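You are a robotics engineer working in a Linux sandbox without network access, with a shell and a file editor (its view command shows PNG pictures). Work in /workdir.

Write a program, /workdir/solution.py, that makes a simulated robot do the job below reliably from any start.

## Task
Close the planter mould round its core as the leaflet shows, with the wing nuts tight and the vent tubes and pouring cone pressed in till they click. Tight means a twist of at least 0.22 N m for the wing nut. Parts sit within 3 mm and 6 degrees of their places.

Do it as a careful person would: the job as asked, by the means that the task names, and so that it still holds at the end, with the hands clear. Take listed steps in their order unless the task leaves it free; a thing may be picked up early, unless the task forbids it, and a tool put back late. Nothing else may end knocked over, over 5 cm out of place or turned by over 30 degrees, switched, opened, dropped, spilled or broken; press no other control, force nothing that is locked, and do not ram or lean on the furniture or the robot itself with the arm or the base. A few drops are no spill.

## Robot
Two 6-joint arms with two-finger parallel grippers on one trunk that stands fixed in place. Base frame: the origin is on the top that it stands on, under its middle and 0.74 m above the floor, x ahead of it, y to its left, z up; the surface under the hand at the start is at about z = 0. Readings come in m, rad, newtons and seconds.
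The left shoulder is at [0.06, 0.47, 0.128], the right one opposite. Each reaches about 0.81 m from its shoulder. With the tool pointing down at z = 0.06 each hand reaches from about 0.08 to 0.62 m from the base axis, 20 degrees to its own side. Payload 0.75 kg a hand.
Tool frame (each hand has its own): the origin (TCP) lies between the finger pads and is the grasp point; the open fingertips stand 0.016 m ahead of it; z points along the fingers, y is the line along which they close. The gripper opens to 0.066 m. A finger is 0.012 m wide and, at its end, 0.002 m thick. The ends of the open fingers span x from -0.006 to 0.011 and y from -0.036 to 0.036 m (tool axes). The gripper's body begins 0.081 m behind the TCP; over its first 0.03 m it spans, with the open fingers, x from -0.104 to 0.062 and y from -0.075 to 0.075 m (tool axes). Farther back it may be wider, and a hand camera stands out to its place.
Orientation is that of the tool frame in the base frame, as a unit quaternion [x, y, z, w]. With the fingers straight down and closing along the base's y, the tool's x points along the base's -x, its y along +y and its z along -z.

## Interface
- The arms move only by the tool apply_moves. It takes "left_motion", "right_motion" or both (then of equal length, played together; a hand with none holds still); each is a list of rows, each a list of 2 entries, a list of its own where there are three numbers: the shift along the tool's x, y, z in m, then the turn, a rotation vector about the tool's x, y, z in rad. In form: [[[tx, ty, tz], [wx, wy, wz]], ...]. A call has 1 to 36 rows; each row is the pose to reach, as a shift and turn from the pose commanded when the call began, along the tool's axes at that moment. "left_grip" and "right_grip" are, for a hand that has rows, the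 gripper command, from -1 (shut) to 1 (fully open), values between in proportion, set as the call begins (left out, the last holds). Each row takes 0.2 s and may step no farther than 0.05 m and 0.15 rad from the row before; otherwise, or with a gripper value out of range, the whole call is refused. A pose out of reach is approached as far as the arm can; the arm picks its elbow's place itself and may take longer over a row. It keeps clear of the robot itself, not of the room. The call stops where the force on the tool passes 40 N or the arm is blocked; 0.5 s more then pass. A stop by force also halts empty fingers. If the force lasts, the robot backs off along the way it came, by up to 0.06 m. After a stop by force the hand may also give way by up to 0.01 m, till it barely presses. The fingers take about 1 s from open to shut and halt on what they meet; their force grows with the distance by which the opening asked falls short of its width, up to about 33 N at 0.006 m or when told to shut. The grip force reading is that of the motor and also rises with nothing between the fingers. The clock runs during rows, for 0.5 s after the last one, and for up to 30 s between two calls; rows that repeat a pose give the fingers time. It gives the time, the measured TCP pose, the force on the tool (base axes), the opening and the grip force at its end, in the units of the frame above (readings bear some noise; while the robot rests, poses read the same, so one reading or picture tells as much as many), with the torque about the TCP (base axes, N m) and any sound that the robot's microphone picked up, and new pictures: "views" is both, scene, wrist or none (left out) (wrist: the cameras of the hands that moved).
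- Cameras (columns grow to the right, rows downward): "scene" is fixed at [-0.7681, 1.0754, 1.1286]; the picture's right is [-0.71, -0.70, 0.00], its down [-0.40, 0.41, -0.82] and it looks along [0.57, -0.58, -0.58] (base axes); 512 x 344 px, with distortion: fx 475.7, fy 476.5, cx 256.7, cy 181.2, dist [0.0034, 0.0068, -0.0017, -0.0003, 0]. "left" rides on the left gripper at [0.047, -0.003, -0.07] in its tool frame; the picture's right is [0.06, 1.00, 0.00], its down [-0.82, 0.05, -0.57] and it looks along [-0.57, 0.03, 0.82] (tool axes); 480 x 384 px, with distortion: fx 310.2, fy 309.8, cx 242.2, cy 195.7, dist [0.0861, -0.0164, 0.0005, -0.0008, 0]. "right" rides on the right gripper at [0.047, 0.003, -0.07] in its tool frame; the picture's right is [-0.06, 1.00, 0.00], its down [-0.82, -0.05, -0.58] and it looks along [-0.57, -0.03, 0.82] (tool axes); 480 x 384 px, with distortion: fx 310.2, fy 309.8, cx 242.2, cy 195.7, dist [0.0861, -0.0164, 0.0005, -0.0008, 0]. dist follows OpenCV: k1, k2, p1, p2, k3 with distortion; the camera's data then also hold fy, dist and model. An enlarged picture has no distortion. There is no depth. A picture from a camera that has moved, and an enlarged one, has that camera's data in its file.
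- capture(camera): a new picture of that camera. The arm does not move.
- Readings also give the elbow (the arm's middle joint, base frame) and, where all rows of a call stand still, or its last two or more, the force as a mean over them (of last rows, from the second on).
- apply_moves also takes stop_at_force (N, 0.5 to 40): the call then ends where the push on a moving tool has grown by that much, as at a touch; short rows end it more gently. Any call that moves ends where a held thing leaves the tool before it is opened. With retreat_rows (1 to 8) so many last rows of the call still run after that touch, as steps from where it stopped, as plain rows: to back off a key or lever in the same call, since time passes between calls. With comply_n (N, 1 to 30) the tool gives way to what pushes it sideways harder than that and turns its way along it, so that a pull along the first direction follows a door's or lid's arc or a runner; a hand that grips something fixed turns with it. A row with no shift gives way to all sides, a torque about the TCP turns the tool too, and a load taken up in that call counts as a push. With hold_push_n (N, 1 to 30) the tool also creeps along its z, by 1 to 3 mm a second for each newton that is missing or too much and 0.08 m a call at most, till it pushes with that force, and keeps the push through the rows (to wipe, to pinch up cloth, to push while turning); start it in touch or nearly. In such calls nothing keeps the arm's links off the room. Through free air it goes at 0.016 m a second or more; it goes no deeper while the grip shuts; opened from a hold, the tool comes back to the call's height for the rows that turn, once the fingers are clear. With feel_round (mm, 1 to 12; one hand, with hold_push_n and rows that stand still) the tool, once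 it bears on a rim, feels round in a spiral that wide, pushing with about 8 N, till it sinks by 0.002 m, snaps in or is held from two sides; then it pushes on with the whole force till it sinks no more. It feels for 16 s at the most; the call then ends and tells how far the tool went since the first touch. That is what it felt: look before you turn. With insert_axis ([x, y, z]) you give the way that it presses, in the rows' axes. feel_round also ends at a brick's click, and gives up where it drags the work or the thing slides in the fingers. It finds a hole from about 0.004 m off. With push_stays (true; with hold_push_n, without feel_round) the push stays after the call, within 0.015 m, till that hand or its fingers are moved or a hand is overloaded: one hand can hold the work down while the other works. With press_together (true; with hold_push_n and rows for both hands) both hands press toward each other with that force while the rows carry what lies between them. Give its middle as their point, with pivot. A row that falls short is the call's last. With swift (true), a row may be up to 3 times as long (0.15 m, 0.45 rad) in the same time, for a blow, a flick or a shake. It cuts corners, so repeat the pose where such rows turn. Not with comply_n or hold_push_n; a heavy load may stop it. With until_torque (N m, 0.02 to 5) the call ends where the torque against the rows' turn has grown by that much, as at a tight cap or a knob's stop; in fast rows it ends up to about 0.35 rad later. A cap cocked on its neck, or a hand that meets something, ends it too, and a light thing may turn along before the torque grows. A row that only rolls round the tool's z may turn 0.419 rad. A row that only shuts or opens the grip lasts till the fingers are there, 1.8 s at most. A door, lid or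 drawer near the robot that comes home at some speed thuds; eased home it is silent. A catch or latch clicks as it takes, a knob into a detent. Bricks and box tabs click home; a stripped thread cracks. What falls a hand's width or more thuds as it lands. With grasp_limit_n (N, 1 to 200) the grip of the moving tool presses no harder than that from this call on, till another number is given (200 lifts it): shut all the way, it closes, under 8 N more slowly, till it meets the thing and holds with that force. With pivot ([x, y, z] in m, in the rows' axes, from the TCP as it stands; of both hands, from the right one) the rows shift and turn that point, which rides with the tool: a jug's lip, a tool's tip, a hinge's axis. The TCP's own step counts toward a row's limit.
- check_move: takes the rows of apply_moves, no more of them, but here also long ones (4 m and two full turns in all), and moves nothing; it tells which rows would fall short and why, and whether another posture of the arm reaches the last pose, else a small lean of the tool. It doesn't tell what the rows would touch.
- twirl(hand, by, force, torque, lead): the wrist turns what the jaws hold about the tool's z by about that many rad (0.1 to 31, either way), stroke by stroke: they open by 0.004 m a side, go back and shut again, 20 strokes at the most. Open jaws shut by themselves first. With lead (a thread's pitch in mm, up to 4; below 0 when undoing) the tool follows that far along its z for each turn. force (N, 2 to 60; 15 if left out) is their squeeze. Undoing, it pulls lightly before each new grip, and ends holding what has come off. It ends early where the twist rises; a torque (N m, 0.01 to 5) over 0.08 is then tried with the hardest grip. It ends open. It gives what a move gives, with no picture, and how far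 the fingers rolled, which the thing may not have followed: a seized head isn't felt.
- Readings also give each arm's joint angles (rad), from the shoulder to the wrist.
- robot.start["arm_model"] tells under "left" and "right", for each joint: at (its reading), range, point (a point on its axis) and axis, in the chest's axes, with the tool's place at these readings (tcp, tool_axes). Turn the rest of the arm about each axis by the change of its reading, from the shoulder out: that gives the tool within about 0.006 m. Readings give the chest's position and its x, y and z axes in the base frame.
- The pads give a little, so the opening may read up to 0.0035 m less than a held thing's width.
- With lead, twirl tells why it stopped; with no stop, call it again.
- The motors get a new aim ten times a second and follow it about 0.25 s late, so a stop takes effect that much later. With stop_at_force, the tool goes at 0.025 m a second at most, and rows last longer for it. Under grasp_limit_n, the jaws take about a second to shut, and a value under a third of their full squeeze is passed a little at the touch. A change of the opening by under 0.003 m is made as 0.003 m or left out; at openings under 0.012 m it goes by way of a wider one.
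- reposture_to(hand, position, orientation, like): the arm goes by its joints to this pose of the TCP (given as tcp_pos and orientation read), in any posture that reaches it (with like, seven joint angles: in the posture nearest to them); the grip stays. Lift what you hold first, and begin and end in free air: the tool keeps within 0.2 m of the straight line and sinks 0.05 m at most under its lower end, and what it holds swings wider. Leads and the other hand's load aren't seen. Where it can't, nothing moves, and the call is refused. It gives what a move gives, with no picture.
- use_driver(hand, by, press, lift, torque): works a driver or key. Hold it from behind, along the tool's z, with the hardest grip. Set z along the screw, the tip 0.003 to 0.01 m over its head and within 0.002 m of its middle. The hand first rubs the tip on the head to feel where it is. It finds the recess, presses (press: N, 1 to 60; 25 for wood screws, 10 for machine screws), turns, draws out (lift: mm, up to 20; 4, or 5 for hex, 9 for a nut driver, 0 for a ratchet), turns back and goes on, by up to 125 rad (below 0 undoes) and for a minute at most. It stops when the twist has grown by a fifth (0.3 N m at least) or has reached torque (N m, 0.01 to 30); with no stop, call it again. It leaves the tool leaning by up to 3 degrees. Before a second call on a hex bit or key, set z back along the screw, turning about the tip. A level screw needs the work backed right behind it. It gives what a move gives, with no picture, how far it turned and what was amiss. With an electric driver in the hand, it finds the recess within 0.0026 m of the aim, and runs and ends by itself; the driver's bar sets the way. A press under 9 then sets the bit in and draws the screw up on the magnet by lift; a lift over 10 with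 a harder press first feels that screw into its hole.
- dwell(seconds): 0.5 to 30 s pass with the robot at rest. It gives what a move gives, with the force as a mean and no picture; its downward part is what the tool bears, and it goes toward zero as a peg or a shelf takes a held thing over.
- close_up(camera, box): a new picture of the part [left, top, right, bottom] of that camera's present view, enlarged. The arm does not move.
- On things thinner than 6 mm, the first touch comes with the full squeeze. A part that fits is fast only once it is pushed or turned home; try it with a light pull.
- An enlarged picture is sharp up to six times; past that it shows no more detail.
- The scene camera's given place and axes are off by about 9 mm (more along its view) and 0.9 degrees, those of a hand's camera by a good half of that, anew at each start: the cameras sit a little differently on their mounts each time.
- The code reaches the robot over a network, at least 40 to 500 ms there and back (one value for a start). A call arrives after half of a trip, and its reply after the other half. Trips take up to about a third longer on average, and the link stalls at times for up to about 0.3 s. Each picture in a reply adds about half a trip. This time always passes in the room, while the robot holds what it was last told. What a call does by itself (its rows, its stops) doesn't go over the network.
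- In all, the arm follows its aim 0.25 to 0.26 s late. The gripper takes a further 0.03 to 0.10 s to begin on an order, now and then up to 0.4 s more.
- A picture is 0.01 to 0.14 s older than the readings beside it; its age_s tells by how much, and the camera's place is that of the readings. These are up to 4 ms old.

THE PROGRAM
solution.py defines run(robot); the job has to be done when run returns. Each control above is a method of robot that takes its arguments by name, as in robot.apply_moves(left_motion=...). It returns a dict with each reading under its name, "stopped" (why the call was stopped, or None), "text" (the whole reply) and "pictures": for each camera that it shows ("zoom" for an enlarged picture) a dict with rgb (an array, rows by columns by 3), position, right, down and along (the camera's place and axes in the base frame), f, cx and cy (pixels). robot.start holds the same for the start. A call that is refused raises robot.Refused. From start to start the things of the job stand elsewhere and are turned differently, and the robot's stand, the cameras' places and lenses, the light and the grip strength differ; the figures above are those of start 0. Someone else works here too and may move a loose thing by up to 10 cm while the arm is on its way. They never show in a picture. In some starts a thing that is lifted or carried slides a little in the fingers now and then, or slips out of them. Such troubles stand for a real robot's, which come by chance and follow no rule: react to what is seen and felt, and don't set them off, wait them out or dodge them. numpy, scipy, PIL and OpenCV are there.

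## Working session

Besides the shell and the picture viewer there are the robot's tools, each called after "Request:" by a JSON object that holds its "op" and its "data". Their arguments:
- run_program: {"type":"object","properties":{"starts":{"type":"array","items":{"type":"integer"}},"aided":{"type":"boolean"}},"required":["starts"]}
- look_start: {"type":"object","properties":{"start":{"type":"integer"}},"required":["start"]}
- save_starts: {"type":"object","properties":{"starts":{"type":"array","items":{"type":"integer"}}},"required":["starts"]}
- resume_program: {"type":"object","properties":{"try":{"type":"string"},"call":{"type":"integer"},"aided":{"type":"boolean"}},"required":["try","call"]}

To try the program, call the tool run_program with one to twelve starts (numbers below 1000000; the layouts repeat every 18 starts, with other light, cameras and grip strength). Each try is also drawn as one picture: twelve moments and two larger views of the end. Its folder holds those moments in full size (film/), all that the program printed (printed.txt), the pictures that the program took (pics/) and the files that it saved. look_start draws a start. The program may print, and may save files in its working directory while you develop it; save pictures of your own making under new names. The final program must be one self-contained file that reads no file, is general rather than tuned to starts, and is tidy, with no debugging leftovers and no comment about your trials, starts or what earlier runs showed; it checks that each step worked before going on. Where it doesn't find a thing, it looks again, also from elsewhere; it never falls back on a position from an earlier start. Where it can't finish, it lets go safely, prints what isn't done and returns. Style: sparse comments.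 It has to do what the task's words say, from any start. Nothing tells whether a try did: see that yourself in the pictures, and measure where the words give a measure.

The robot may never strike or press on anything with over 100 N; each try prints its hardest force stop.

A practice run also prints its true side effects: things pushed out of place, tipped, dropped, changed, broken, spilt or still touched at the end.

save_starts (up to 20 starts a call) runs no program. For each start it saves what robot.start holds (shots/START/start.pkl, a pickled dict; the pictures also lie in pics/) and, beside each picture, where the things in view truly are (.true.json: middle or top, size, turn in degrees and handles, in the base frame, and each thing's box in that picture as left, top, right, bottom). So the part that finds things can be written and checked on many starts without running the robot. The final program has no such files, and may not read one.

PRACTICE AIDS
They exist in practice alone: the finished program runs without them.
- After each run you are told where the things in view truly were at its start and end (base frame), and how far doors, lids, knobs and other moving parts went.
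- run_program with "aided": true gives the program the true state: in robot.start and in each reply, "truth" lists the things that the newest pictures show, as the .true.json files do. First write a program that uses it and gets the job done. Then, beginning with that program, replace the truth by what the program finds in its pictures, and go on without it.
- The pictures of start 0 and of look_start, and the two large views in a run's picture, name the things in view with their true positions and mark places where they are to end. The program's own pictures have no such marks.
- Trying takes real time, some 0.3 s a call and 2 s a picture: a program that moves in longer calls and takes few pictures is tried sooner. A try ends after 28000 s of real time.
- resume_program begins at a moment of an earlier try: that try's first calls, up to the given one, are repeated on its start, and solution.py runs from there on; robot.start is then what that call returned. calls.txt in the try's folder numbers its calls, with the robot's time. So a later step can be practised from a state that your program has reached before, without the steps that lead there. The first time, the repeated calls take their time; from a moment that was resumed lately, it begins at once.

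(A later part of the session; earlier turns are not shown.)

```bash
cd /workdir; ls; ls src dev; wc -l src/* dev/*.py; cat src/a_geom.py
```

```text
dev
pics
runs
shots
solution.py
src
start0
tmp
dev:
__pycache__
base.py
dbg.py
eng.py
fit_base.py
fit_finger.py
fit_lid.py
fit_parts.py
fit_plate.py
fit_plate2.py
kin0.py
mont.py
servo0.py
servo1.py
servo2.py
servo3.py
servo4.py
servo5.py
shapes.py
show7.py
show8.py

src:
a_geom.py
b_vision.py
d_arm.py
  175 src/a_geom.py
  168 src/b_vision.py
  190 src/d_arm.py
   56 dev/base.py
   14 dev/dbg.py
   78 dev/eng.py
   20 dev/fit_base.py
   50 dev/fit_finger.py
   13 dev/fit_lid.py
   15 dev/fit_parts.py
   15 dev/fit_plate.py
    9 dev/fit_plate2.py
   44 dev/kin0.py
   15 dev/mont.py
   21 dev/servo0.py
   17 dev/servo1.py
   23 dev/servo2.py
   14 dev/servo3.py
    9 dev/servo4.py
   12 dev/servo5.py
   82 dev/shapes.py
    5 dev/show7.py
   25 dev/show8.py
 1070 total
import numpy as np
import cv2
from scipy.spatial.transform import Rotation

MM = 1e-3
DEG = np.pi / 180
EX, EY, EZ = np.eye(3)
inv = np.linalg.inv
norm = np.linalg.norm


# ---------------------------------------------------------------- geometry

def rot(v):
    return cv2.Rodrigues(np.array(v, float))[0]


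def rotvec(R):
    return Rotation.from_matrix(R[:3, :3]).as_rotvec()


def frame(p=(0, 0, 0), R=None):
    T = np.eye(4)
    T[:3, 3] = p
    if R is not None:
        T[:3, :3] = R
    return T


def shift(x=0.0, y=0.0, z=0.0):
    return frame((x, y, z))


def turn(x=0.0, y=0.0, z=0.0):
    return frame(R=rot((x, y, z)))


def flat(x, y, yaw, z=0.0):
    return frame((x, y, z), rot((0, 0, yaw)))


def twist(v):
    return frame(v[:3], rot(v[3:6]))


def untwist(T):
    return np.r_[T[:3, 3], rotvec(T)]


def apply(T, P):
    return np.asarray(P) @ T[:3, :3].T + T[:3, 3]


def unit(v):
    return v / np.maximum(norm(v, axis=-1, keepdims=True), 1e-12)


def heading(v):
    return np.arctan2(v[1], v[0])


def wrap(a, period=2 * np.pi):
    return (a + period / 2) % period - period / 2


def angle(a, b):
    return np.arccos(np.clip(unit(a) @ unit(b), -1, 1))


def swing(a, b):
    """Smallest rotation that takes direction a to b."""
    return rot(unit(np.cross(a, b)) * angle(a, b))


def about(T, point, R):
    """T turned by R (base axes) about a point."""
    return frame(point, R) @ frame(-np.asarray(point)) @ T


# ---------------------------------------------------------------- meshes

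ANY, STEEL, ORANGE, YELLOW, GREEN, BLUE, BLACK, WHITE, WOOD, HOLE, LINER = range(11)


class Mesh:
    """Triangles with a colour each; edges (i, j, face, face) with the weight they get in a fit."""

    def __init__(self, V, F, C, E, W):
        self.V, self.F, self.C, self.E, self.W = V, F, C, E, W
        self.N = unit(np.cross(V[F[:, 1]] - V[F[:, 0]], V[F[:, 2]] - V[F[:, 0]]))
        a, b = E[:, 2], E[:, 3]
        self.crease = ((self.N[a] * self.N[b]).sum(1) < 0.8) | (a == b) | (C[a] != C[b])

    def __add__(self, o):
        nv, nf = len(self.V), len(self.F)
        return Mesh(np.r_[self.V, o.V], np.r_[self.F, o.F + nv], np.r_[self.C, o.C],
                    np.r_[self.E, o.E + [nv, nv, nf, nf]], np.r_[self.W, o.W])

    def moved(self, T):
        return Mesh(apply(T, self.V), self.F, self.C, self.E, self.W)

    def round_z(self, n):
        out = self
        for k in range(1, n):
            out = out + self.moved(turn(z=2 * np.pi * k / n))
        return out


def solid(V, F, C, weight):
    """A mesh from vertices in mm; weight is a number or one for each vertex."""
    V, F = np.array(V, float) * MM, np.array(F)
    sides = {}
    for k, f in enumerate(F.tolist()):
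        for i, j in zip(f, f[1:] + f[:1]):
            sides.setdefault((min(i, j), max(i, j)), []).append(k)
    E = np.array([[i, j, f[0], f[-1]] for (i, j), f in sides.items()])
    w = np.broadcast_to(np.array(weight, float), len(V))
    return Mesh(V, F, np.broadcast_to(C, len(F)), E, np.minimum(w[E[:, 0]], w[E[:, 1]]))


def lathe(profile, colour, n=32, weight=1.0):
    """Body of revolution from (r, z) points that run up the outside."""
    a = np.arange(n) * 2 * np.pi / n
    V = [(max(r, 0.01) * np.cos(t), max(r, 0.01) * np.sin(t), z) for r, z in profile for t in a]
    colours = np.broadcast_to(colour, len(profile) - 1)
    F, C = [], []
    for k, c in enumerate(colours):
        for i in range(n):
            p, q = k * n + i, k * n + (i + 1) % n
            F += [(p, q, q + n), (p, q + n, p + n)]
            C += [c, c]
    w = np.broadcast_to(weight, len(profile)) * np.array([r > 0 for r, _ in profile])
    return solid(V, F, C, np.repeat(w, n))


def triangulate(P):
    def side(a, b, c):
        return (b[0] - a[0]) * (c[1] - a[1]) - (b[1] - a[1]) * (c[0] - a[0])
    left, out = list(range(len(P))), []
    while len(left) > 2:
        for k in range(len(left)):
            t = left[k - 2], left[k - 1], left[k]
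            a, b, c = (P[i] for i in t)
            inside = any(min(side(a, b, P[m]), side(b, c, P[m]), side(c, a, P[m])) >= 0
                         for m in left if m not in t)
            if side(a, b, c) > 0 and not inside:
                break
        out.append(t)
        left.remove(t[1])
    return out


def prism(outline, z0, z1, colour, top=None, weight=1.0):
    """Upright prism on a counter-clockwise outline; colour may be given for each side."""
    n = len(outline)
    V = [(x, y, z) for z in (z0, z1) for x, y in outline]
    colours = np.broadcast_to(colour, n)
    F, C = [], []
    for i, c in enumerate(colours):
        j = (i + 1) % n
        F += [(i, j, j + n), (i, j + n, i + n)]
        C += [c, c]
    for a, b, c in triangulate(outline):
        F += [(c, b, a), (a + n, b + n, c + n)]
        C += [colours[0] if top is None else top] * 2
    return solid(V, F, C, weight)


def box(x, y):
    return [(x, -y), (x, y), (-x, y), (-x, -y)]


def mirrored(half):
    """Closes an outline that runs counter-clockwise through y >= 0."""
    return list(half) + [(x, -y) for x, y in half[::-1]]
```

```bash
cd /workdir; cat src/b_vision.py src/d_arm.py
```

```text
# ---------------------------------------------------------------- pictures

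def ramp(x, lo, hi):
    return np.clip((x - lo) / (hi - lo), 0, 1)


def band(x, a, b, c, d):
    return np.minimum(ramp(x, a, b), 1 - ramp(x, c, d))


def likeness(rgb):
    """How well each pixel (0..1, table grey at 0.4) agrees with each colour class."""
    hsv = cv2.cvtColor(rgb.reshape(-1, 1, 3).astype(np.float32), cv2.COLOR_RGB2HSV)
    h, s, v = hsv.reshape(rgb.shape).transpose(rgb.ndim - 1, *range(rgb.ndim - 1))
    h = wrap(h - 120, 360) + 120
    lit = ramp(v, 0.04, 0.1)
    out = np.zeros((11,) + h.shape, np.float32)
    out[ANY] = 1
    out[STEEL] = 1 - ramp(s, 0.3, 0.7) * 0.7
    out[ORANGE] = band(h, -25, -5, 26, 33) * ramp(s, 0.18, 0.4) * lit
    out[YELLOW] = band(h, 29, 37, 58, 75) * ramp(s, 0.17, 0.33) * lit
    out[GREEN] = band(h, 80, 105, 165, 185) * ramp(s, 0.15, 0.35) * ramp(v, 0.02, 0.06)
    out[BLUE] = band(h, 190, 203, 235, 255) * ramp(s, 0.2, 0.38) * lit
    out[BLACK] = (1 - ramp(v, 0.24, 0.48)) * (1 - ramp(s * v, 0.06, 0.12))
    out[WHITE] = ramp(v, 0.2, 0.42) * (1 - ramp(s, 0.25, 0.4))
    out[WOOD] = band(h, 16, 23, 35, 42) * band(s, 0.25, 0.38, 0.7, 0.82) * lit
    out[HOLE] = 1 - 0.7 * ramp(s * v, 0.15, 0.35)
    out[LINER] = np.maximum(out[ORANGE], 0.4 * out[YELLOW])
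    return out


class View:
    """An undistorted picture with its pinhole data."""

    def __init__(self, pic, gain):
        self.rgb = pic["rgb"].astype(np.float32) * np.float32(gain)
        self.f, self.c = pic["f"], np.array([pic["cx"], pic["cy"]]) - 0.5
        self.size = np.array(self.rgb.shape[1::-1])
        self.smooth = cv2.GaussianBlur(self.rgb, (0, 0), 0.7)

    def project(self, P):
        return self.c + self.f * P[..., :2] / np.maximum(P[..., 2:], 1e-3)

    def rays(self, uv):
        d = (np.asarray(uv, float) - self.c) / self.f
        return np.concatenate([d, np.ones_like(d[..., :1])], -1)

    def inside(self, uv, margin=0):
        return ((uv >= margin) & (uv <= self.size - 1 - margin)).all(-1)

    def sample(self, uv):
        grid = uv.reshape(len(uv), -1, 2).astype(np.float32)
        out = cv2.remap(self.smooth, grid, None, cv2.INTER_LINEAR, borderMode=cv2.BORDER_REPLICATE)
        return out.reshape(uv.shape[:-1] + (3,))


class Stage:
    """Meshes placed in a camera's frame, for ray casting."""

    def __init__(self, placed):
        tri, colour = [], []
        for mesh, T in placed:
            t = apply(T, mesh.V)[mesh.F]
            keep = (((mesh.N @ T[:3, :3].T) * t[:, 0]).sum(1) < 0) & (t[:, :, 2].min(1) > 0.004)
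            tri.append(t[keep])
            colour.append(mesh.C[keep])
        tri = np.concatenate(tri)
        self.colour = np.concatenate(colour)
        self.w = 1 / tri[:, :, 2]
        self.xy = tri[:, :, :2] * self.w[:, :, None]
        self.lo, self.hi = self.xy.min(1).astype(np.float32), self.xy.max(1).astype(np.float32)

    def cast(self, xy):
        """Depth and colour of the nearest face along each ray (x, y, 1)."""
        near = np.nonzero(((self.hi >= xy.min(0)) & (self.lo <= xy.max(0))).all(1))[0]
        lo, hi = self.lo[near], self.hi[near]
        x, y = xy.astype(np.float32).T[:, :, None]
        i, k = np.nonzero((x >= lo[:, 0]) & (x <= hi[:, 0]) & (y >= lo[:, 1]) & (y <= hi[:, 1]))
        k = near[k]
        d = self.xy[k] - xy[i, None]
        b = d[:, [1, 2, 0], 0] * d[:, [2, 0, 1], 1] - d[:, [1, 2, 0], 1] * d[:, [2, 0, 1], 0]
        hit = (b <= 0).all(1) & (b.sum(1) < 0)
        i, k, b = i[hit], k[hit], b[hit]
        w = (b * self.w[k]).sum(1) / b.sum(1)
        order = np.argsort(w)
        depth, colour = np.full(len(xy), np.inf), np.full(len(xy), ANY)
        depth[i[order]], colour[i[order]] = 1 / w[order], self.colour[k[order]]
        return depth, colour


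class Edges:
    """Points on a mesh's visible edges and the picture's edges near each of them."""

    def __init__(self, view, mesh, T, stage, reach, count=260):
        self.view = view
        V = apply(T, mesh.V)
        facing = ((mesh.N @ T[:3, :3].T) * V[mesh.F[:, 0]]).sum(1) < 0
        i, j, a, b = mesh.E.T
        use = (facing[a] != facing[b]) | (mesh.crease & facing[a])
        use = np.nonzero(use & (mesh.W > 0) & (np.maximum(V[i, 2], V[j, 2]) > 0.02))[0]
        length = norm(view.project(V[i[use]]) - view.project(V[j[use]]), axis=1)
        ends = np.r_[0, np.cumsum(np.minimum(length, 1500))]
        at = np.arange(1.0, ends[-1], max(4.0, ends[-1] / (8 * count)))
        k = np.searchsorted(ends, at, "right") - 1
        edge, t = use[k], (at - ends[k]) / (ends[k + 1] - ends[k])
        A, B = V[i[edge]], V[j[edge]]
        P = A + t[:, None] * (B - A)
        uv = view.project(P)
        along = unit(view.project(P + 1e-4 * unit(B - A)) - uv)
        normal = along[:, ::-1] * [1, -1]
        ok = np.nonzero(view.inside(uv, 4) & (P[:, 2] > 0.02))[0]
        sides = np.zeros((2, len(P)), int)
        if len(ok):
            rays = np.concatenate([view.rays(uv[ok] + s * normal[ok]) for s in (-1.5, 1.5, 0)])
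            depth, colour = (x.reshape(3, -1) for x in stage.cast(rays[:, :2]))
            sides[:, ok] = colour[:2]
            ok = ok[depth[2] > P[ok, 2] - 4e-4]
        ok = ok[np.unique(np.linspace(0, len(ok) - 1, min(count, len(ok))).astype(int))]
        self.edge, self.t, self.sides = edge[ok], t[ok], sides[:, ok]
        self.P, self.uv, self.normal = apply(inv(T), P[ok]), uv[ok], normal[ok]
        self.weight = mesh.W[self.edge]
        self.offsets = self.scores = np.zeros((0, 5))
        if len(ok):
            self.search(along[ok], int(reach))

    def search(self, along, reach):
        s = np.arange(-reach - 4, reach + 5)
        across = self.uv[:, None] + s[:, None] * self.normal[:, None]
        line = self.view.sample(across[:, None] + np.arange(-2, 3)[:, None, None] * along[:, None, None])
        line = line.mean(1)
        tone = np.sqrt(line + 0.01)
        g = norm(tone[:, 2:] - tone[:, :-2], axis=2)
        before, peak, after = g[:, 2:-4], g[:, 3:-3], g[:, 4:-2]
        like, rows = likeness(line), np.arange(len(line))
        a, b = self.sides
        fit_a, fit_b = like[a, rows], like[b, rows]
        agree = fit_a[:, 1:-7] * fit_b[:, 7:-1]
        for colour, other, stray in ((a, b, fit_a[:, 7:-1]), (b, a, fit_b[:, 1:-7])):
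            marked = np.isin(colour, (ORANGE, YELLOW, GREEN, BLUE)) & np.isin(other, (ANY, STEEL, BLACK))
            agree = agree * (1 - 0.85 * stray * marked[:, None])
        score = peak ** 2 / (peak ** 2 + 0.03 ** 2) * (0.03 + agree) * (peak >= before) * (peak > after)
        score *= self.view.inside(across[:, 4:-4], 2)
        best = np.argsort(-score, 1)[:, :5]
        lo, mid, hi = (np.take_along_axis(x, best, 1) for x in (before, peak, after))
        self.offsets = best - reach + np.clip(0.5 * (hi - lo) / (2 * mid - lo - hi + 1e-9), -0.5, 0.5)
        self.scores = np.take_along_axis(score, best, 1)

    def match(self, P, sigma):
        """For points P in the camera's frame: pixels to go along the normal, and how sure that is."""
        gone = ((self.view.project(P) - self.uv) * self.normal).sum(1)
        d = self.offsets - gone[:, None]
        p = self.scores * np.exp(-0.5 * (d / sigma) ** 2)
        total = p.sum(1)
        return (p * d).sum(1) / (total + 1e-12), total / (total + 0.12)

    def equations(self, T, sigma):
        """Normal equations for a small motion (shift, turn) of the mesh in its own frame."""
        P = apply(T, self.P)
        d, sure = self.match(P, sigma)
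        n = np.c_[self.normal, -(self.normal * P[:, :2]).sum(1) / P[:, 2]] * (self.view.f / P[:, 2:])
        n = n @ T[:3, :3]
        J = np.c_[n, np.cross(self.P, n)]
        w = sure * self.weight / (4 + sigma ** 2)
        self.sure = sure
        return J.T @ (J * w[:, None]), J.T @ (d * w)

    def quality(self):
        return (self.sure @ self.weight) / (self.weight.sum() + 3)
# ---------------------------------------------------------------- arms

UPPER, FORE, HAND = np.array([0.05955, 0, 0.3]), 0.3, 0.1997
NUDGE = 0.011       # a joint takes no notice of a much smaller change of its command
SUBSETS = [np.nonzero([k >> j & 1 for j in range(6)])[0] for k in range(1, 64)]
JOINTS = [0, 1, 3, 4, 5, 6]
OPEN = 0.066


def spin(axis, a):
    R = np.zeros(np.shape(a) + (3, 3))
    i, j = (axis + 1) % 3, (axis + 2) % 3
    R[..., axis, axis] = 1
    R[..., i, i] = R[..., j, j] = np.cos(a)
    R[..., j, i], R[..., i, j] = np.sin(a), -np.sin(a)
    return R


def frames(p, R):
    T = np.zeros(R.shape[:-2] + (4, 4))
    T[..., :3, :3], T[..., :3, 3], T[..., 3, 3] = R, p, 1
    return T


def camera_frame(pic):
    u, _, vt = np.linalg.svd(np.c_[pic["right"], pic["down"], pic["along"]])
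    return frame(pic["position"], u @ vt)


class Arm:
    """One arm. Joint angles q are the true ones: the readings plus the calibrated offsets."""

    def __init__(self, robot, side):
        self.robot, self.side = robot, side
        model = robot.start["arm_model"][side]
        self.shoulder = np.add(model["point"][1], robot.start["chest position"])
        self.limits = np.array(model["range"])[JOINTS]
        self.offset, self.sag, self.way, self.friction = np.zeros((4, 6))
        self.read(robot.start)
        self.command, self.trust = self.q, 0
        self.nominal = inv(self.tool) @ camera_frame(robot.start["pictures"][side])
        self.mount = self.nominal
        self.opening, self.held = self.gap, None

    def chain(self, q):
        """Elbow, wrist and tool pose."""
        base = spin(2, q[..., 0])
        fore = base @ spin(1, q[..., 1] + q[..., 2] - np.pi / 2)
        R = fore @ spin(0, q[..., 3]) @ spin(1, q[..., 4] + np.pi / 2) @ spin(2, q[..., 5])
        elbow = self.shoulder + base @ spin(1, q[..., 1]) @ UPPER
        wrist = elbow + FORE * fore[..., 0]
        return elbow, wrist, frames(wrist + HAND * R[..., 2], R)

    def fk(self, q):
        return self.chain(q)[2]

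    def ik(self, T):
        w = T[..., :3, 3] - HAND * T[..., :3, 2] - self.shoulder
        yaw, rise = np.arctan2(w[..., 1], w[..., 0]), np.arctan2(w[..., 2], norm(w[..., :2], axis=-1))
        d, a = norm(w, axis=-1), norm(UPPER)
        upper = np.pi / 2 - rise - np.arccos(np.clip((a * a + d * d - FORE ** 2) / (2 * a * d), -1, 1))
        upper -= np.arctan2(UPPER[0], UPPER[2])
        pitch = np.arccos(np.clip((FORE ** 2 + d * d - a * a) / (2 * FORE * d), -1, 1)) - rise
        M = np.swapaxes(spin(2, yaw) @ spin(1, pitch), -1, -2) @ T[..., :3, :3]
        return np.stack([yaw, upper, pitch + np.pi / 2 - upper, np.arctan2(M[..., 1, 2], -M[..., 2, 2]),
                         np.arccos(np.clip(M[..., 0, 2], -1, 1)), np.arctan2(M[..., 0, 1], -M[..., 0, 0])], -1)

    def ease(self, q):
        """How far a posture is from the joints' stops and from singular postures, in rad."""
        read = q - self.offset
        stops = np.minimum(read - self.limits[:, 0], self.limits[:, 1] - read).min(-1) - 0.04
        own = np.minimum.reduce([q[..., 2] - 0.55, q[..., 4] - 0.25, 2.0 - abs(q[..., 3]), 2.7 - q[..., 2]])
        return np.minimum(stops, own)

    def read(self, reply):
        get = lambda name: reply[self.side + "_" + name]
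        self.q = self.ik(frame(get("tcp_pos"), Rotation.from_quat(get("orientation")).as_matrix())) + self.offset
        self.tool = self.fk(self.q)
        self.gap, self.squeeze = get("finger_gap"), get("gripper_force")
        self.force, self.torque = np.array(get("ft_force")), np.array(get("torque"))
        self.reply = reply

    def call(self, name, **args):
        reply = getattr(self.robot, name)(**args)
        self.read(reply)
        return reply

    def rows(self, commands, step):
        """Rows through the joint commands, for as far as one call goes, and the commands that are left."""
        origin, rows, last = inv(self.fk(self.command)), [], np.zeros(6)
        commands = list(commands)
        while commands and len(rows) < 32 and norm(last[3:]) < 2.4:
            share = 1.0
            while True:
                q = self.command + share * (commands[0] - self.command)
                row = untwist(origin @ self.fk(q))
                excess = max(norm(row[:3] - last[:3]) / step, norm(row[3:] - last[3:]) / min(0.14, 12 * step))
                if excess <= 1:
                    break
                share /= np.ceil(excess)
            if share == 1.0:
                commands.pop(0)
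            rows.append([row[:3].tolist(), row[3:].tolist()])
            self.command, last = q, row
        return rows, commands

    def send(self, commands, step=0.045, opening=None, **args):
        """False if the robot stopped early."""
        if opening is not None:
            self.opening = opening
            args[self.side + "_grip"] = float(np.clip(2 * opening / OPEN - 1, -1, 1))
        while len(commands):
            rows, commands = self.rows(commands, step)
            if self.call("apply_moves", **{self.side + "_motion": rows}, **args)["stopped"]:
                self.forget()
                return False
        return True

    def forget(self):
        """For after the robot has changed the commanded pose by itself."""
        self.way = np.zeros(6)
        self.command, self.trust = self.q - self.offset + self.sag, 0

    def aim(self, q, way):
        return q - self.offset + self.sag + way * self.friction

    def learn(self, moved):
        gain = max(0.4, 1 / (1 + self.trust))
        self.sag = self.sag + gain * moved * (self.command - self.aim(self.q, self.way))
        self.trust += moved.mean()

    def follow(self, path, touching=False, **args):
        """Goes through joint angles, leading each joint by its friction."""
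        commands, at, command, run = [], self.q, self.command, np.zeros(6)
        for q in path:
            moves = abs(q - at) > 0.004
            way = np.where(moves, np.sign(q - at), self.way)
            if not commands:
                commands.append(command + 0.8 * (way - self.way) * self.friction)
            run = np.where(way == self.way, run, 0) + moves * abs(q - at)
            at, command, self.way = np.where(moves, q, at), np.where(moves, self.aim(q, way), command), way
            commands.append(command)
        done = self.send(commands, **args)
        if done and not touching:
            self.learn(run > NUDGE)
        return done

    def jacobian(self, point):
        q = self.q + 1e-5 * np.eye(6)
        return np.array([np.r_[apply(T, point) - apply(self.tool, point), rotvec(T @ inv(self.tool))]
                         for T in self.fk(q)]).T / 1e-5

    def error(self, T, point=(0, 0, 0)):
        """The shift of a point of the tool and the turn that are missing to pose T, in base axes."""
        return np.r_[apply(T, point) - apply(self.tool, point), rotvec(T @ inv(self.tool))]

    def settle(self, T, point=(0, 0, 0), level=0.5 * MM, height=1.5 * MM, tilt=0.8 * DEG, tries=10):
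        """Each move of a joint ends a little off by chance, so only the joints that matter are moved again."""
        weight = 1 / np.array([level, level, height, tilt, tilt, tilt])
        for _ in range(tries):
            e = weight * self.error(T, point)
            if max(norm(e[:2]), abs(e[2]), norm(e[3:])) < 1:
                return True
            J = weight[:, None] * self.jacobian(point)
            plans = []
            for joints in SUBSETS:
                d = np.linalg.lstsq(J[:, joints], e, rcond=None)[0]
                plans.append((norm(e - J[:, joints] @ d) ** 2 + (0.0018 * norm(J[:, joints])) ** 2, joints, d))
            _, joints, d = min(plans, key=lambda plan: plan[0])
            change = np.zeros(6)
            change[joints] = d
            moved = change != 0
            self.way = np.where(moved, np.sign(change), self.way)
            command = np.where(moved, self.aim(self.q + change, self.way), self.command)
            short = moved & ((command - self.command) * self.way < NUDGE)
            back = np.where(short, np.minimum(command * self.way, self.command * self.way) - NUDGE, 0) * self.way
            back = np.where(short, back, self.command)
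            if self.send([back, back, command] if short.any() else [command]):
                self.learn(moved)
        return False

    def limber(self):
        """Measures how far each joint trails its command."""
        way, start, seen = np.array([1, -1, -1, 1, 1, 1]), self.command, []
        for k in range(7):
            self.send([start + way * 0.1 * (1 - k % 2)], step=0.015)
            seen.append(self.q)
        travel = np.mean(seen[::2], 0) - np.mean(seen[1::2], 0)
        self.friction, self.way = np.clip((0.1 - travel * way) / 2, 0.001, 0.04), way
        self.learn(np.ones(6))
```

```bash
cd /workdir; cat dev/eng.py dev/dbg.py dev/shapes.py; cat solution.py
```

```text
import glob, pickle, os, sys
for _f in sorted(glob.glob('/workdir/src/[a-y]_*.py')):
    exec(compile(open(_f).read(), _f, 'exec'), globals())
np.set_printoptions(precision=4, suppress=True, linewidth=200)

def load(run):
    return pickle.load(open(glob.glob('/workdir/runs/%03d_*/log.pkl'%run)[0],'rb'))
def campose(pic):
    R=np.c_[pic['right'],pic['down'],pic['along']]
    u,_,vt=np.linalg.svd(R)
    return frame(pic['position'],u@vt)
def zooms(log):
    """list of dict(tag, cam, pic, state)"""
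    out=[]; st={}; tag=None
    for n,k,o in log:
        if n=='note': tag=k['tag']; continue
        st={**st,**{a:b for a,b in o.items() if a!='pictures'}}
        if n=='close_up': out.append(dict(tag=tag,cam=k['camera'],pic=o['pictures']['zoom'],state=st,box=k['box']))
    return out
def gain_of(rgb):
    a=rgb.reshape(-1,3).astype(float); m=a.max(1); s=(m-a.min(1))/(m+1)
    g=a[(s<0.25)&(m>50)]
    g=np.median(g,0)
    return 0.4/g
def draw(view, edges, scale=1, bright=1.5):
    im=(np.clip(view.rgb*bright,0,1)**0.85*255).astype(np.uint8)[:,:,::-1].copy()
    im=cv2.resize(im,None,fx=scale,fy=scale,interpolation=cv2.INTER_CUBIC)
    for e in edges:
        sure=getattr(e,'sure',np.ones(len(e.uv)))
        for p,s in zip(getattr(e,'now',e.uv),sure):
            q=np.round(((p+0.5)*scale-0.5)*16).astype(int)
            cv2.circle(im,(int(q[0]),int(q[1])),12 if scale<2 else 16,(0,255,0) if s>0.5 else (255,0,255),-1,cv2.LINE_AA,4)
    return im
def montage(ims,cols,path,labels=None):
    H=max(i.shape[0] for i in ims); W=max(i.shape[1] for i in ims)
    ims=[np.pad(i,((0,H-i.shape[0]),(0,W-i.shape[1]),(0,0))) for i in ims]
    for k,i in enumerate(ims): cv2.putText(i,str(labels[k] if labels else k),(3,14),0,.5,(0,255,255),1)
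    while len(ims)%cols: ims.append(np.zeros_like(ims[0]))
    cv2.imwrite(path,np.vstack([np.hstack(ims[i:i+cols]) for i in range(0,len(ims),cols)]))

def shapefit(build, par, free, views, Ts, sched=(12,8,5,3,2,1.5,1.2), prior=None, count=500, verbose=True, others=None, fix=None):
    """bundle: per-view pose + shared shape parameters"""
    par=dict(par); Ts=[T.copy() for T in Ts]; p0=dict(par); T0=[T.copy() for T in Ts]
    nf=len(free); N=nf+6*len(views)
    for sigma in sched:
        m=build(**par)
        dV=[]
        for k in free:
            q=dict(par); q[k]+=0.01; dV.append((build(**q).V-m.V)/0.01)
        es=[Edges(v,m,T,Stage([(m,T)]+(others(i) if others else [])),max(4,2.5*sigma),count) for i,(v,T) in enumerate(zip(views,Ts))]
        dp=np.zeros(nf)
        for it in range(4):
            H=np.zeros((N,N)); g=np.zeros(N)
            for i,(e,T) in enumerate(zip(es,Ts)):
                if not len(e.P): continue
                a,b=m.E[e.edge,0],m.E[e.edge,1]
                D=np.array([d[a]+e.t[:,None]*(d[b]-d[a]) for d in dV]).reshape(nf,len(a),3)
                Pm=e.P+np.tensordot(dp,D,1)
                P=apply(T,Pm); d,sure=e.match(P,sigma); e.sure=sure; e.now=e.view.project(P); e.res=d
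                n=np.c_[e.normal,-(e.normal*P[:,:2]).sum(1)/P[:,2]]*(e.view.f/P[:,2:]); n=n@T[:3,:3]
                J=np.c_[(D*n).sum(2).T,n,np.cross(Pm,n)]
                w=sure*e.weight/(1+sigma**2)
                idx=np.r_[np.arange(nf),nf+6*i+np.arange(6)]
                H[np.ix_(idx,idx)]+=J.T@(J*w[:,None]); g[idx]+=J.T@(d*w)
            for i in range(len(views)):
                s=np.array(prior if prior is not None else [.01]*3+[.05]*3); idx=nf+6*i+np.arange(6)
                H[idx,idx]+=1/s**2; g[idx]-=untwist(inv(T0[i])@Ts[i])/s**2
            for j,k in enumerate(free):
                H[j,j]+=1/1.0**2; g[j]-=(par[k]+dp[j]-p0[k])/1.0**2
            x=np.linalg.solve(H,g)
            dp+=x[:nf]
            for i in range(len(views)): Ts[i]=Ts[i]@twist(x[nf+6*i:nf+6*i+6])
        for j,k in enumerate(free): par[k]+=dp[j]
    C=np.sqrt(np.diag(inv(H)))
    if verbose:
        print({k:'%.2f+-%.2f'%(par[k],C[j]) for j,k in enumerate(free)})
        print('quality',np.round([e.quality() for e in es],2),'rms',np.round([np.sqrt((e.res**2@e.sure)/e.sure.sum()) for e in es],2))
    return par,Ts,es
import pickle, time, numpy as np
class Log:
    """robot wrapper that keeps every call"""
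    def __init__(s, robot):
        s.r=robot; s.log=[('start',{},robot.start)]; s.Refused=robot.Refused; s.start=robot.start; s.t0=time.time(); s.wall=0
    def __getattr__(s,name):
        def f(**k):
            t=time.time(); out=getattr(s.r,name)(**k); out['wall']=time.time()-t; s.wall+=out['wall']
            s.log.append((name,k,out)); return out
        return f
    def note(s,tag,**k): s.log.append(('note',dict(tag=tag,**k),{}))
    def save(s): pickle.dump(s.log,open('log.pkl','wb'))
def say(*a):
    with open('o.txt','a') as f: print(*a,file=f)
from eng import *
def lid(t=8,hc=66.5,hr=4.5,vc=44,vr=4,r0=5.2,r1=8,br=16,bh=30,bi=8.5):
    z=t+0.05
    m=prism(box(78,78),0,t,YELLOW)
    m+=lathe([(hr+0.3,z),(hr,z),(0,z)],[YELLOW,HOLE],16,[0,1,0]).moved(shift(hc*MM,hc*MM)).round_z(4)
    m+=lathe([(r1,z),(r0,z),(vr,z),(0,z)],[BLUE,YELLOW,HOLE],24).moved(shift(vc*MM)).round_z(4)
    m+=lathe([(br,t),(br,bh),(bi,bh),(bi,t)],WHITE,40,[1,1,1,0])
    return m
def plate(t=12,dr=50,dr2=48,dz=17,pr=5,pt=3,pz=32,pc=66.5,hx=7,hz=102,sr=4,st=2,kc=53,kr=3,kt=1.5,kz=22,ch=0.5,cone=3,ha=0):
    m=prism(box(105,105),0,t,STEEL)
    m+=lathe([(dr,t),(dr2,dz),(0,dz)],ORANGE,64)
    m+=lathe([(pr,dz),(pr,pz-cone),(pt,pz),(0,pz)],STEEL,16,[.3,1,1,1])
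    hexa=[(hx*np.cos(a),hx*np.sin(a)) for a in np.arange(6)*np.pi/3+ha*DEG]
    post=prism(hexa,t,hz,STEEL)+lathe([(sr,hz),(sr,126-cone),(st,126),(0,126)],STEEL,16)
    pin=lathe([(kr,t),(kr,kz-cone),(kt,kz),(0,kz)],STEEL,16)
    for sx,sy in ((1,1),(1,-1),(-1,1),(-1,-1)):
        m+=post.moved(shift(sx*pc*MM,sy*pc*MM))+pin.moved(shift(sx*kc*MM,sy*kc*MM))
    return m
import inspect
def defaults(f): return {k:float(v.default) for k,v in inspect.signature(f).parameters.items()}
def plate(t=16,dr=54.1,dr2=52.3,dz=21.5,pr=5.5,pt=3.6,pz=38.5,pc=66.47,hx=7.5,hz=106,sr=3.8,st=1.8,kc=51,kr=3.7,kt=1.8,kz=27.3,hw=104,cone=4,c2=4,c3=4,h0=0,h1=0,h2=0,h3=0,sz=126):
    m=lathe([(105*2**.5,0),(105*2**.5,t-(105-hw)),(hw*2**.5,t),(0,t)],STEEL,4,[1,0,1,0]).moved(turn(z=np.pi/4))
    m+=lathe([(dr,t),(dr2,dz),(0,dz)],ORANGE,64)
    m+=lathe([(pr,dz),(pr,pz-c2),(pt,pz),(0,pz)],STEEL,16,[1,1,1,1])
    pin=lathe([(kr,t),(kr,kz-c3),(kt,kz),(0,kz)],STEEL,16)
    for (sx,sy),ha in zip(((1,1),(1,-1),(-1,1),(-1,-1)),(h0,h1,h2,h3)):
        hexa=[(hx*np.cos(a),hx*np.sin(a)) for a in np.arange(6)*np.pi/3+ha*10*DEG]
        post=prism(hexa,t,hz,STEEL)+lathe([(sr,hz),(sr,sz-cone),(st,sz),(0,sz)],STEEL,16)
        m+=post.moved(shift(sx*pc*MM,sy*pc*MM))+pin.moved(shift(sx*kc*MM,sy*kc*MM))
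    return m
def quarter(ro=62,ri=55,rf=84,ft=4,bt=6,rb=79,fh=84,lt=4,hr=4.3,lw=10,lw2=8.5,lr=81.5,hc=72,h=90,lc=4):
    a=np.linspace(-np.pi/4,np.pi/4,13)
    wall=[(ro*np.cos(t),ro*np.sin(t)) for t in a]+[(ri*np.cos(t),ri*np.sin(t)) for t in a[::-1]]
    m=prism(wall,0,h,[YELLOW]*12+[LINER]+[LINER]*12+[LINER],ORANGE,weight=([1]*14+[0.2]*11+[1])*2)
    fl=[(ro-0.2,0),(rf,0),(rf,bt),(rb,bt),(rb,ft),(ro-0.2,ft)]
    m+=prism(fl,0,fh,[ORANGE]+[YELLOW]*5,YELLOW).moved(turn(z=-np.pi/4))
    m+=prism([(x,-y) for x,y in fl[::-1]],0,fh,YELLOW).moved(turn(z=np.pi/4))
    m+=prism(mirrored([(lr,lw2-lc),(lr-0.3*lc,lw2-0.3*lc),(lr-lc,lw2),(60.5,lw)]),0,lt,YELLOW)
    z=lt+0.05
    m+=lathe([(hr+0.3,z),(hr,z),(0,z)],[YELLOW,HOLE],16,[0,1,0]).moved(shift(hc*MM))
    return m
def clip(back=8.5,front=-8.5,w=10.5,iw=7,ib=2,il=-5.5,lw=5,r=3,h=84,w2=7,lw2=5):
    half=[(back,w-r),(back-0.3*r,w-0.3*r),(back-r,w),(front,w),(front,lw),(il,lw),(il,iw),(ib,iw)]
    out=half+[(x,-y) for x,y in half[::-1]]
    return prism(out,0,h,BLACK)
def nut(r0=9,r1=6.8,hh=10.5,hr=4,t=1.6,x0=7.5,z0=1.5,x1=11.5,z1=3,x2=18.8,z2=12,x3=20,z3=19.5,x4=18.3,z4=22.5,x5=14.5,z5=22.3,x6=6.3,z6=10.5):
    m=lathe([(hr,hh),(hr,0),(r0,0),(r1,hh),(hr,hh)],STEEL,32)
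    w=prism([(x0,z0),(x1,z1),(x2,z2),(x3,z3),(x4,z4),(x5,z5),(x6,z6)],-t,t,STEEL).moved(turn(x=np.pi/2))
    return m+w.round_z(2)
def tube(r=6.5,sr=4,st=3,sl=8,ch=2,L=49,ri=3,ri2=4):
    return lathe([(ri,10),(ri,0),(st+0.01,0),(sr,ch),(sr,sl),(r,sl),(r,L),(ri2,L),(ri2,30)],BLUE,32,[0,.3,1,1,1,1,1,.5,0])
def cone(R=26,Ri=24.3,H=58,hb=47,nr=14,nz=22,sl=15,sr=8.3,st=7,ch=2):
    return lathe([(0,0),(st,0),(sr,ch),(sr,sl),(nr,sl),(nr,nz),(R,hb),(R,H),(Ri,H),(Ri,hb),(5,nz)],WHITE,48,[0,1,1,1,1,1,1,1,1,.3,0])
def core(r0=29,r1=27,r2=24,h=69,c=3):
    return lathe([(0,0),(r0,0),(r1,h-c),(r2,h),(0,h)],GREEN,48)
CAL={'right':([-0.9404,0.0988,0.1143,2.7748,-0.0166,0.4316],[-3.4505,-4.2867,4.5471],[-0.2394,0.3364,0.2461]),
     'left':([-0.5354,-0.361,0.2462,1.4915,-0.3079,2.1381],[3.3463,-0.3601,1.3342],[0.058,-0.4631,-0.5362])}
def truecam(z,AM):
    from kin0 import Kin,J
    h=z['cam']; K=Kin(AM[h]); q=np.array(z['state'][h+'_joint angles'])[J]; o,p,w=map(np.array,CAL[h])
    return K.fk(q+o*DEG)@inv(K.fk(q))@campose(z['pic'])@twist(np.r_[p*MM,w*DEG])
def quarter(ro=62,ri=55,re=55,rf=84,ft=4.5,bt=6.7,rb=78.5,fh=89.5,lt=5,hr=4.2,lw=11.8,lw2=9.7,lr=83,hc=72,h=89.7,lc=6,g=0.1,g2=0.1,rob=62,rb2=78.5):
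    a=np.linspace(-np.pi/4+g/ro,np.pi/4-g2/ro,17)
    wall=[(ro*np.cos(t),ro*np.sin(t)) for t in a]+[((re if k in(0,16) else ri)*np.cos(t),(re if k in(0,16) else ri)*np.sin(t)) for k,t in enumerate(a[::-1])]
    m=prism(wall,0,h,[YELLOW]*16+[LINER]+[LINER]*16+[LINER],ORANGE,weight=([1]*18+[0.1]*15+[1])*2)
    m.V[:17,:2]*=rob/ro
    fl=lambda g:[(ro-0.3,g),(rf,g),(rf,bt),(rb,bt),(rb2,ft),(ro-0.3,ft)]
    m+=prism(fl(g),0,fh,[ORANGE]+[YELLOW]*5,YELLOW).moved(turn(z=-np.pi/4))
    m+=prism([(x,-y) for x,y in fl(g2)[::-1]],0,fh,YELLOW).moved(turn(z=np.pi/4))
    m+=prism(mirrored([(lr,lw2-lc),(lr-0.3*lc,lw2-0.3*lc),(lr-lc,lw2),(60.5,lw)]),0,lt,YELLOW)
    z=lt+0.05
    m+=lathe([(hr+0.3,z),(hr,z),(0,z)],[YELLOW,HOLE],16,[0,1,0]).moved(shift(hc*MM))
    return m
def clip(back=8.3,front=-8.2,w=10.5,iw=7.6,ib=2.1,il=-5.2,lw=5.3,r=2.8,h=84,iw2=7.6,lw2=5.3,w2=10.5):
    half=[(back,w-r),(back-0.076*r,w-0.617*r),(back-0.293*r,w-0.293*r),(back-0.617*r,w-0.076*r),(back-r,w),(front,w2),(front,lw),(il,lw2),(il,iw2),(ib,iw)]
    return prism(mirrored(half),0,h,BLACK,weight=[0]*20+[1]*20)
def nut(r0=9,r1=6.6,hh=11,hr=4.05,t=1.6,x0=8.3,z0=2,x1=11.8,z1=3,x2=19.9,z2=11.2,x3=19.6,z3=19.7,x7=18.9,z7=21.4,x4=17.4,z4=22.7,x8=15.5,z8=22.9,x5=12.3,z5=22.2,x6=6.2,z6=11.2):
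    m=lathe([(hr,hh),(hr,0),(r0,0),(r1,hh),(hr,hh)],STEEL,32)
    w=prism([(x0,z0),(x1,z1),(x2,z2),(x3,z3),(x7,z7),(x4,z4),(x8,z8),(x5,z5),(x6,z6)],-t,t,STEEL).moved(turn(x=np.pi/2))
    return m+w.round_z(2)
def cone(R=26,Ri=24.3,H=55,hb=41,nr=14,nz=19.5,sl=15.2,sr=8.2,st=6,ch=3):
    return lathe([(0,0),(st,0),(sr,ch),(sr,sl),(nr,sl),(nr,nz),(R,hb),(R,H),(Ri,H),(Ri,hb),(5,nz)],WHITE,48,[0,1,1,1,1,1,1,1,1,0,0])
import sys; sys.path.insert(0,'/workdir/dev')
from eng import *
from dbg import *
def run(robot):
    r=Log(robot); rng=np.random.default_rng(0)
    try:
        a=Arm(r,'left'); b=Arm(r,'right'); b.limber(); a.limber(); say(np.round(a.friction*1e3),np.round(b.friction*1e3))
        DOWN=turn(y=np.pi)
        for k in range(10):
            while True:
                T=shift(rng.uniform(.2,.4),rng.uniform(-.02,.15),.18)@turn(*rng.uniform(-.4,.4,2))@turn(z=rng.uniform(-2,2))@DOWN
                q=a.ik(T); qh=a.ik(shift(z=.04)@T)
                if min(a.ease(q),a.ease(qh))>0: break
            a.follow([qh]); e0=a.error(a.fk(qh))[:3]
            a.follow([a.ik(shift(z=z)@T) for z in (.03,.02,.01,0)],step=.01); e1=a.error(T)[:3]
            n=len(r.log); P=(0,0,.05); ok=a.settle(T,P,level=.4*MM,height=2*MM); n=len(r.log)-n; e2=a.error(T,P)
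            a.follow([a.q+[0,.016,0,0,0,0]],step=.005); e3=a.error(T,P)
            say(np.round(e0*1e3,1),np.round(e1*1e3,1),n,ok,np.round(e2[:3]*1e3,1),'ins',np.round(e3[:3]*1e3,1),'sag',np.round(a.sag*1e3).astype(int))
            a.follow([qh])
    finally: r.save()
```

```bash
cd /workdir; ls tmp | head -80; ls runs; ls shots/14 shots/14/pics; cat shots/14/pics/000_scene.true.json | head -c 1800
```

```text
a.png
b.png
l.txt
lidposes.pkl
m.png
plateposes.pkl
plateposes2.pkl
scenes0.png
scenes1.png
truth.txt
002_start1
003_start1
004_start14
005_start14
006_start14
007_start1
007_start14
007_start2
007_start3
007_start4
007_start5
008_start14
009_start14
010_start14
011_start14
013_start14
014_start14
015_start2
015_start3
016_start3
017_start14
018_start14
019_start14
019_start2
019_start3
shots/14:
pics
start.pkl

shots/14/pics:
000_left.json
000_left.png
000_left.true.json
000_right.json
000_right.png
000_right.true.json
000_scene.json
000_scene.png
000_scene.true.json
{"time_s": 0.0, "things": [{"name": "mould plate", "centre": [0.31, 0.008, 0.063], "size": [0.21, 0.21, 0.126], "yaw": -90.0, "tilt": 0, "foot_top_z": [0.0, 0.126], "box": [180, 144, 271, 230]}, {"name": "mould core", "centre": [0.5, 0.069, 0.035], "size": [0.058, 0.056, 0.069], "yaw": 166.0, "tilt": 0, "foot_top_z": [0.0, 0.069], "box": [248, 135, 264, 160]}, {"name": "mould quarter", "centre": [0.344, 0.511, 0.045], "size": [0.043, 0.119, 0.09], "yaw": 125.0, "tilt": 0, "foot_top_z": [0.0, 0.09], "box": [136, 82, 156, 122]}, {"name": "flange clip", "centre": [0.247, 0.384, 0.047], "size": [0.017, 0.021, 0.084], "yaw": 90.0, "tilt": 0, "foot_top_z": [0.005, 0.089], "box": [136, 121, 147, 140]}, {"name": "mould quarter", "centre": [0.335, 0.284, 0.045], "size": [0.043, 0.119, 0.09], "yaw": 125.0,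 "tilt": 0, "foot_top_z": [0.0, 0.09], "box": [172, 114, 190, 156]}, {"name": "flange clip", "centre": [0.299, 0.384, 0.047], "size": [0.017, 0.021, 0.084], "yaw": 90.0, "tilt": 0, "foot_top_z": [0.005, 0.089], "box": [148, 113, 159, 134]}, {"name": "mould quarter", "centre": [0.445, 0.174, 0.045], "size": [0.043, 0.119, 0.09], "yaw": -114.0, "tilt": 0, "foot_top_z": [0.0, 0.09], "box": [207, 121, 241, 149]}, {"name": "flange clip", "centre": [0.351, 0.384, 0.047], "size": [0.017, 0.021, 0.084], "yaw": 90.0, "tilt": 0, "foot_top_z": [0.005, 0.089], "box": [161, 107, 171, 127]}, {"name": "mould quarter", "centre": [0.525, 0.322, 0.045], "size": [0.043, 0.119, 0.09], "yaw": 26.0, "tilt": 0, "foot_top_z": [0.0, 0.09], "box": [199, 92, 230, 120]}, {"name": "flange clip", "centre": [0.403, 0.384, 0.047], "size": [0.017, 0.021, 0.084], "yaw": 90.0, "tilt": 0, "foot_top_z": [0.005, 0.089], "box": [173, 100, 182, 119]}, {"name": "mould lid", "centre": [0.265, -0.198, 0.015], "size": [0.
```

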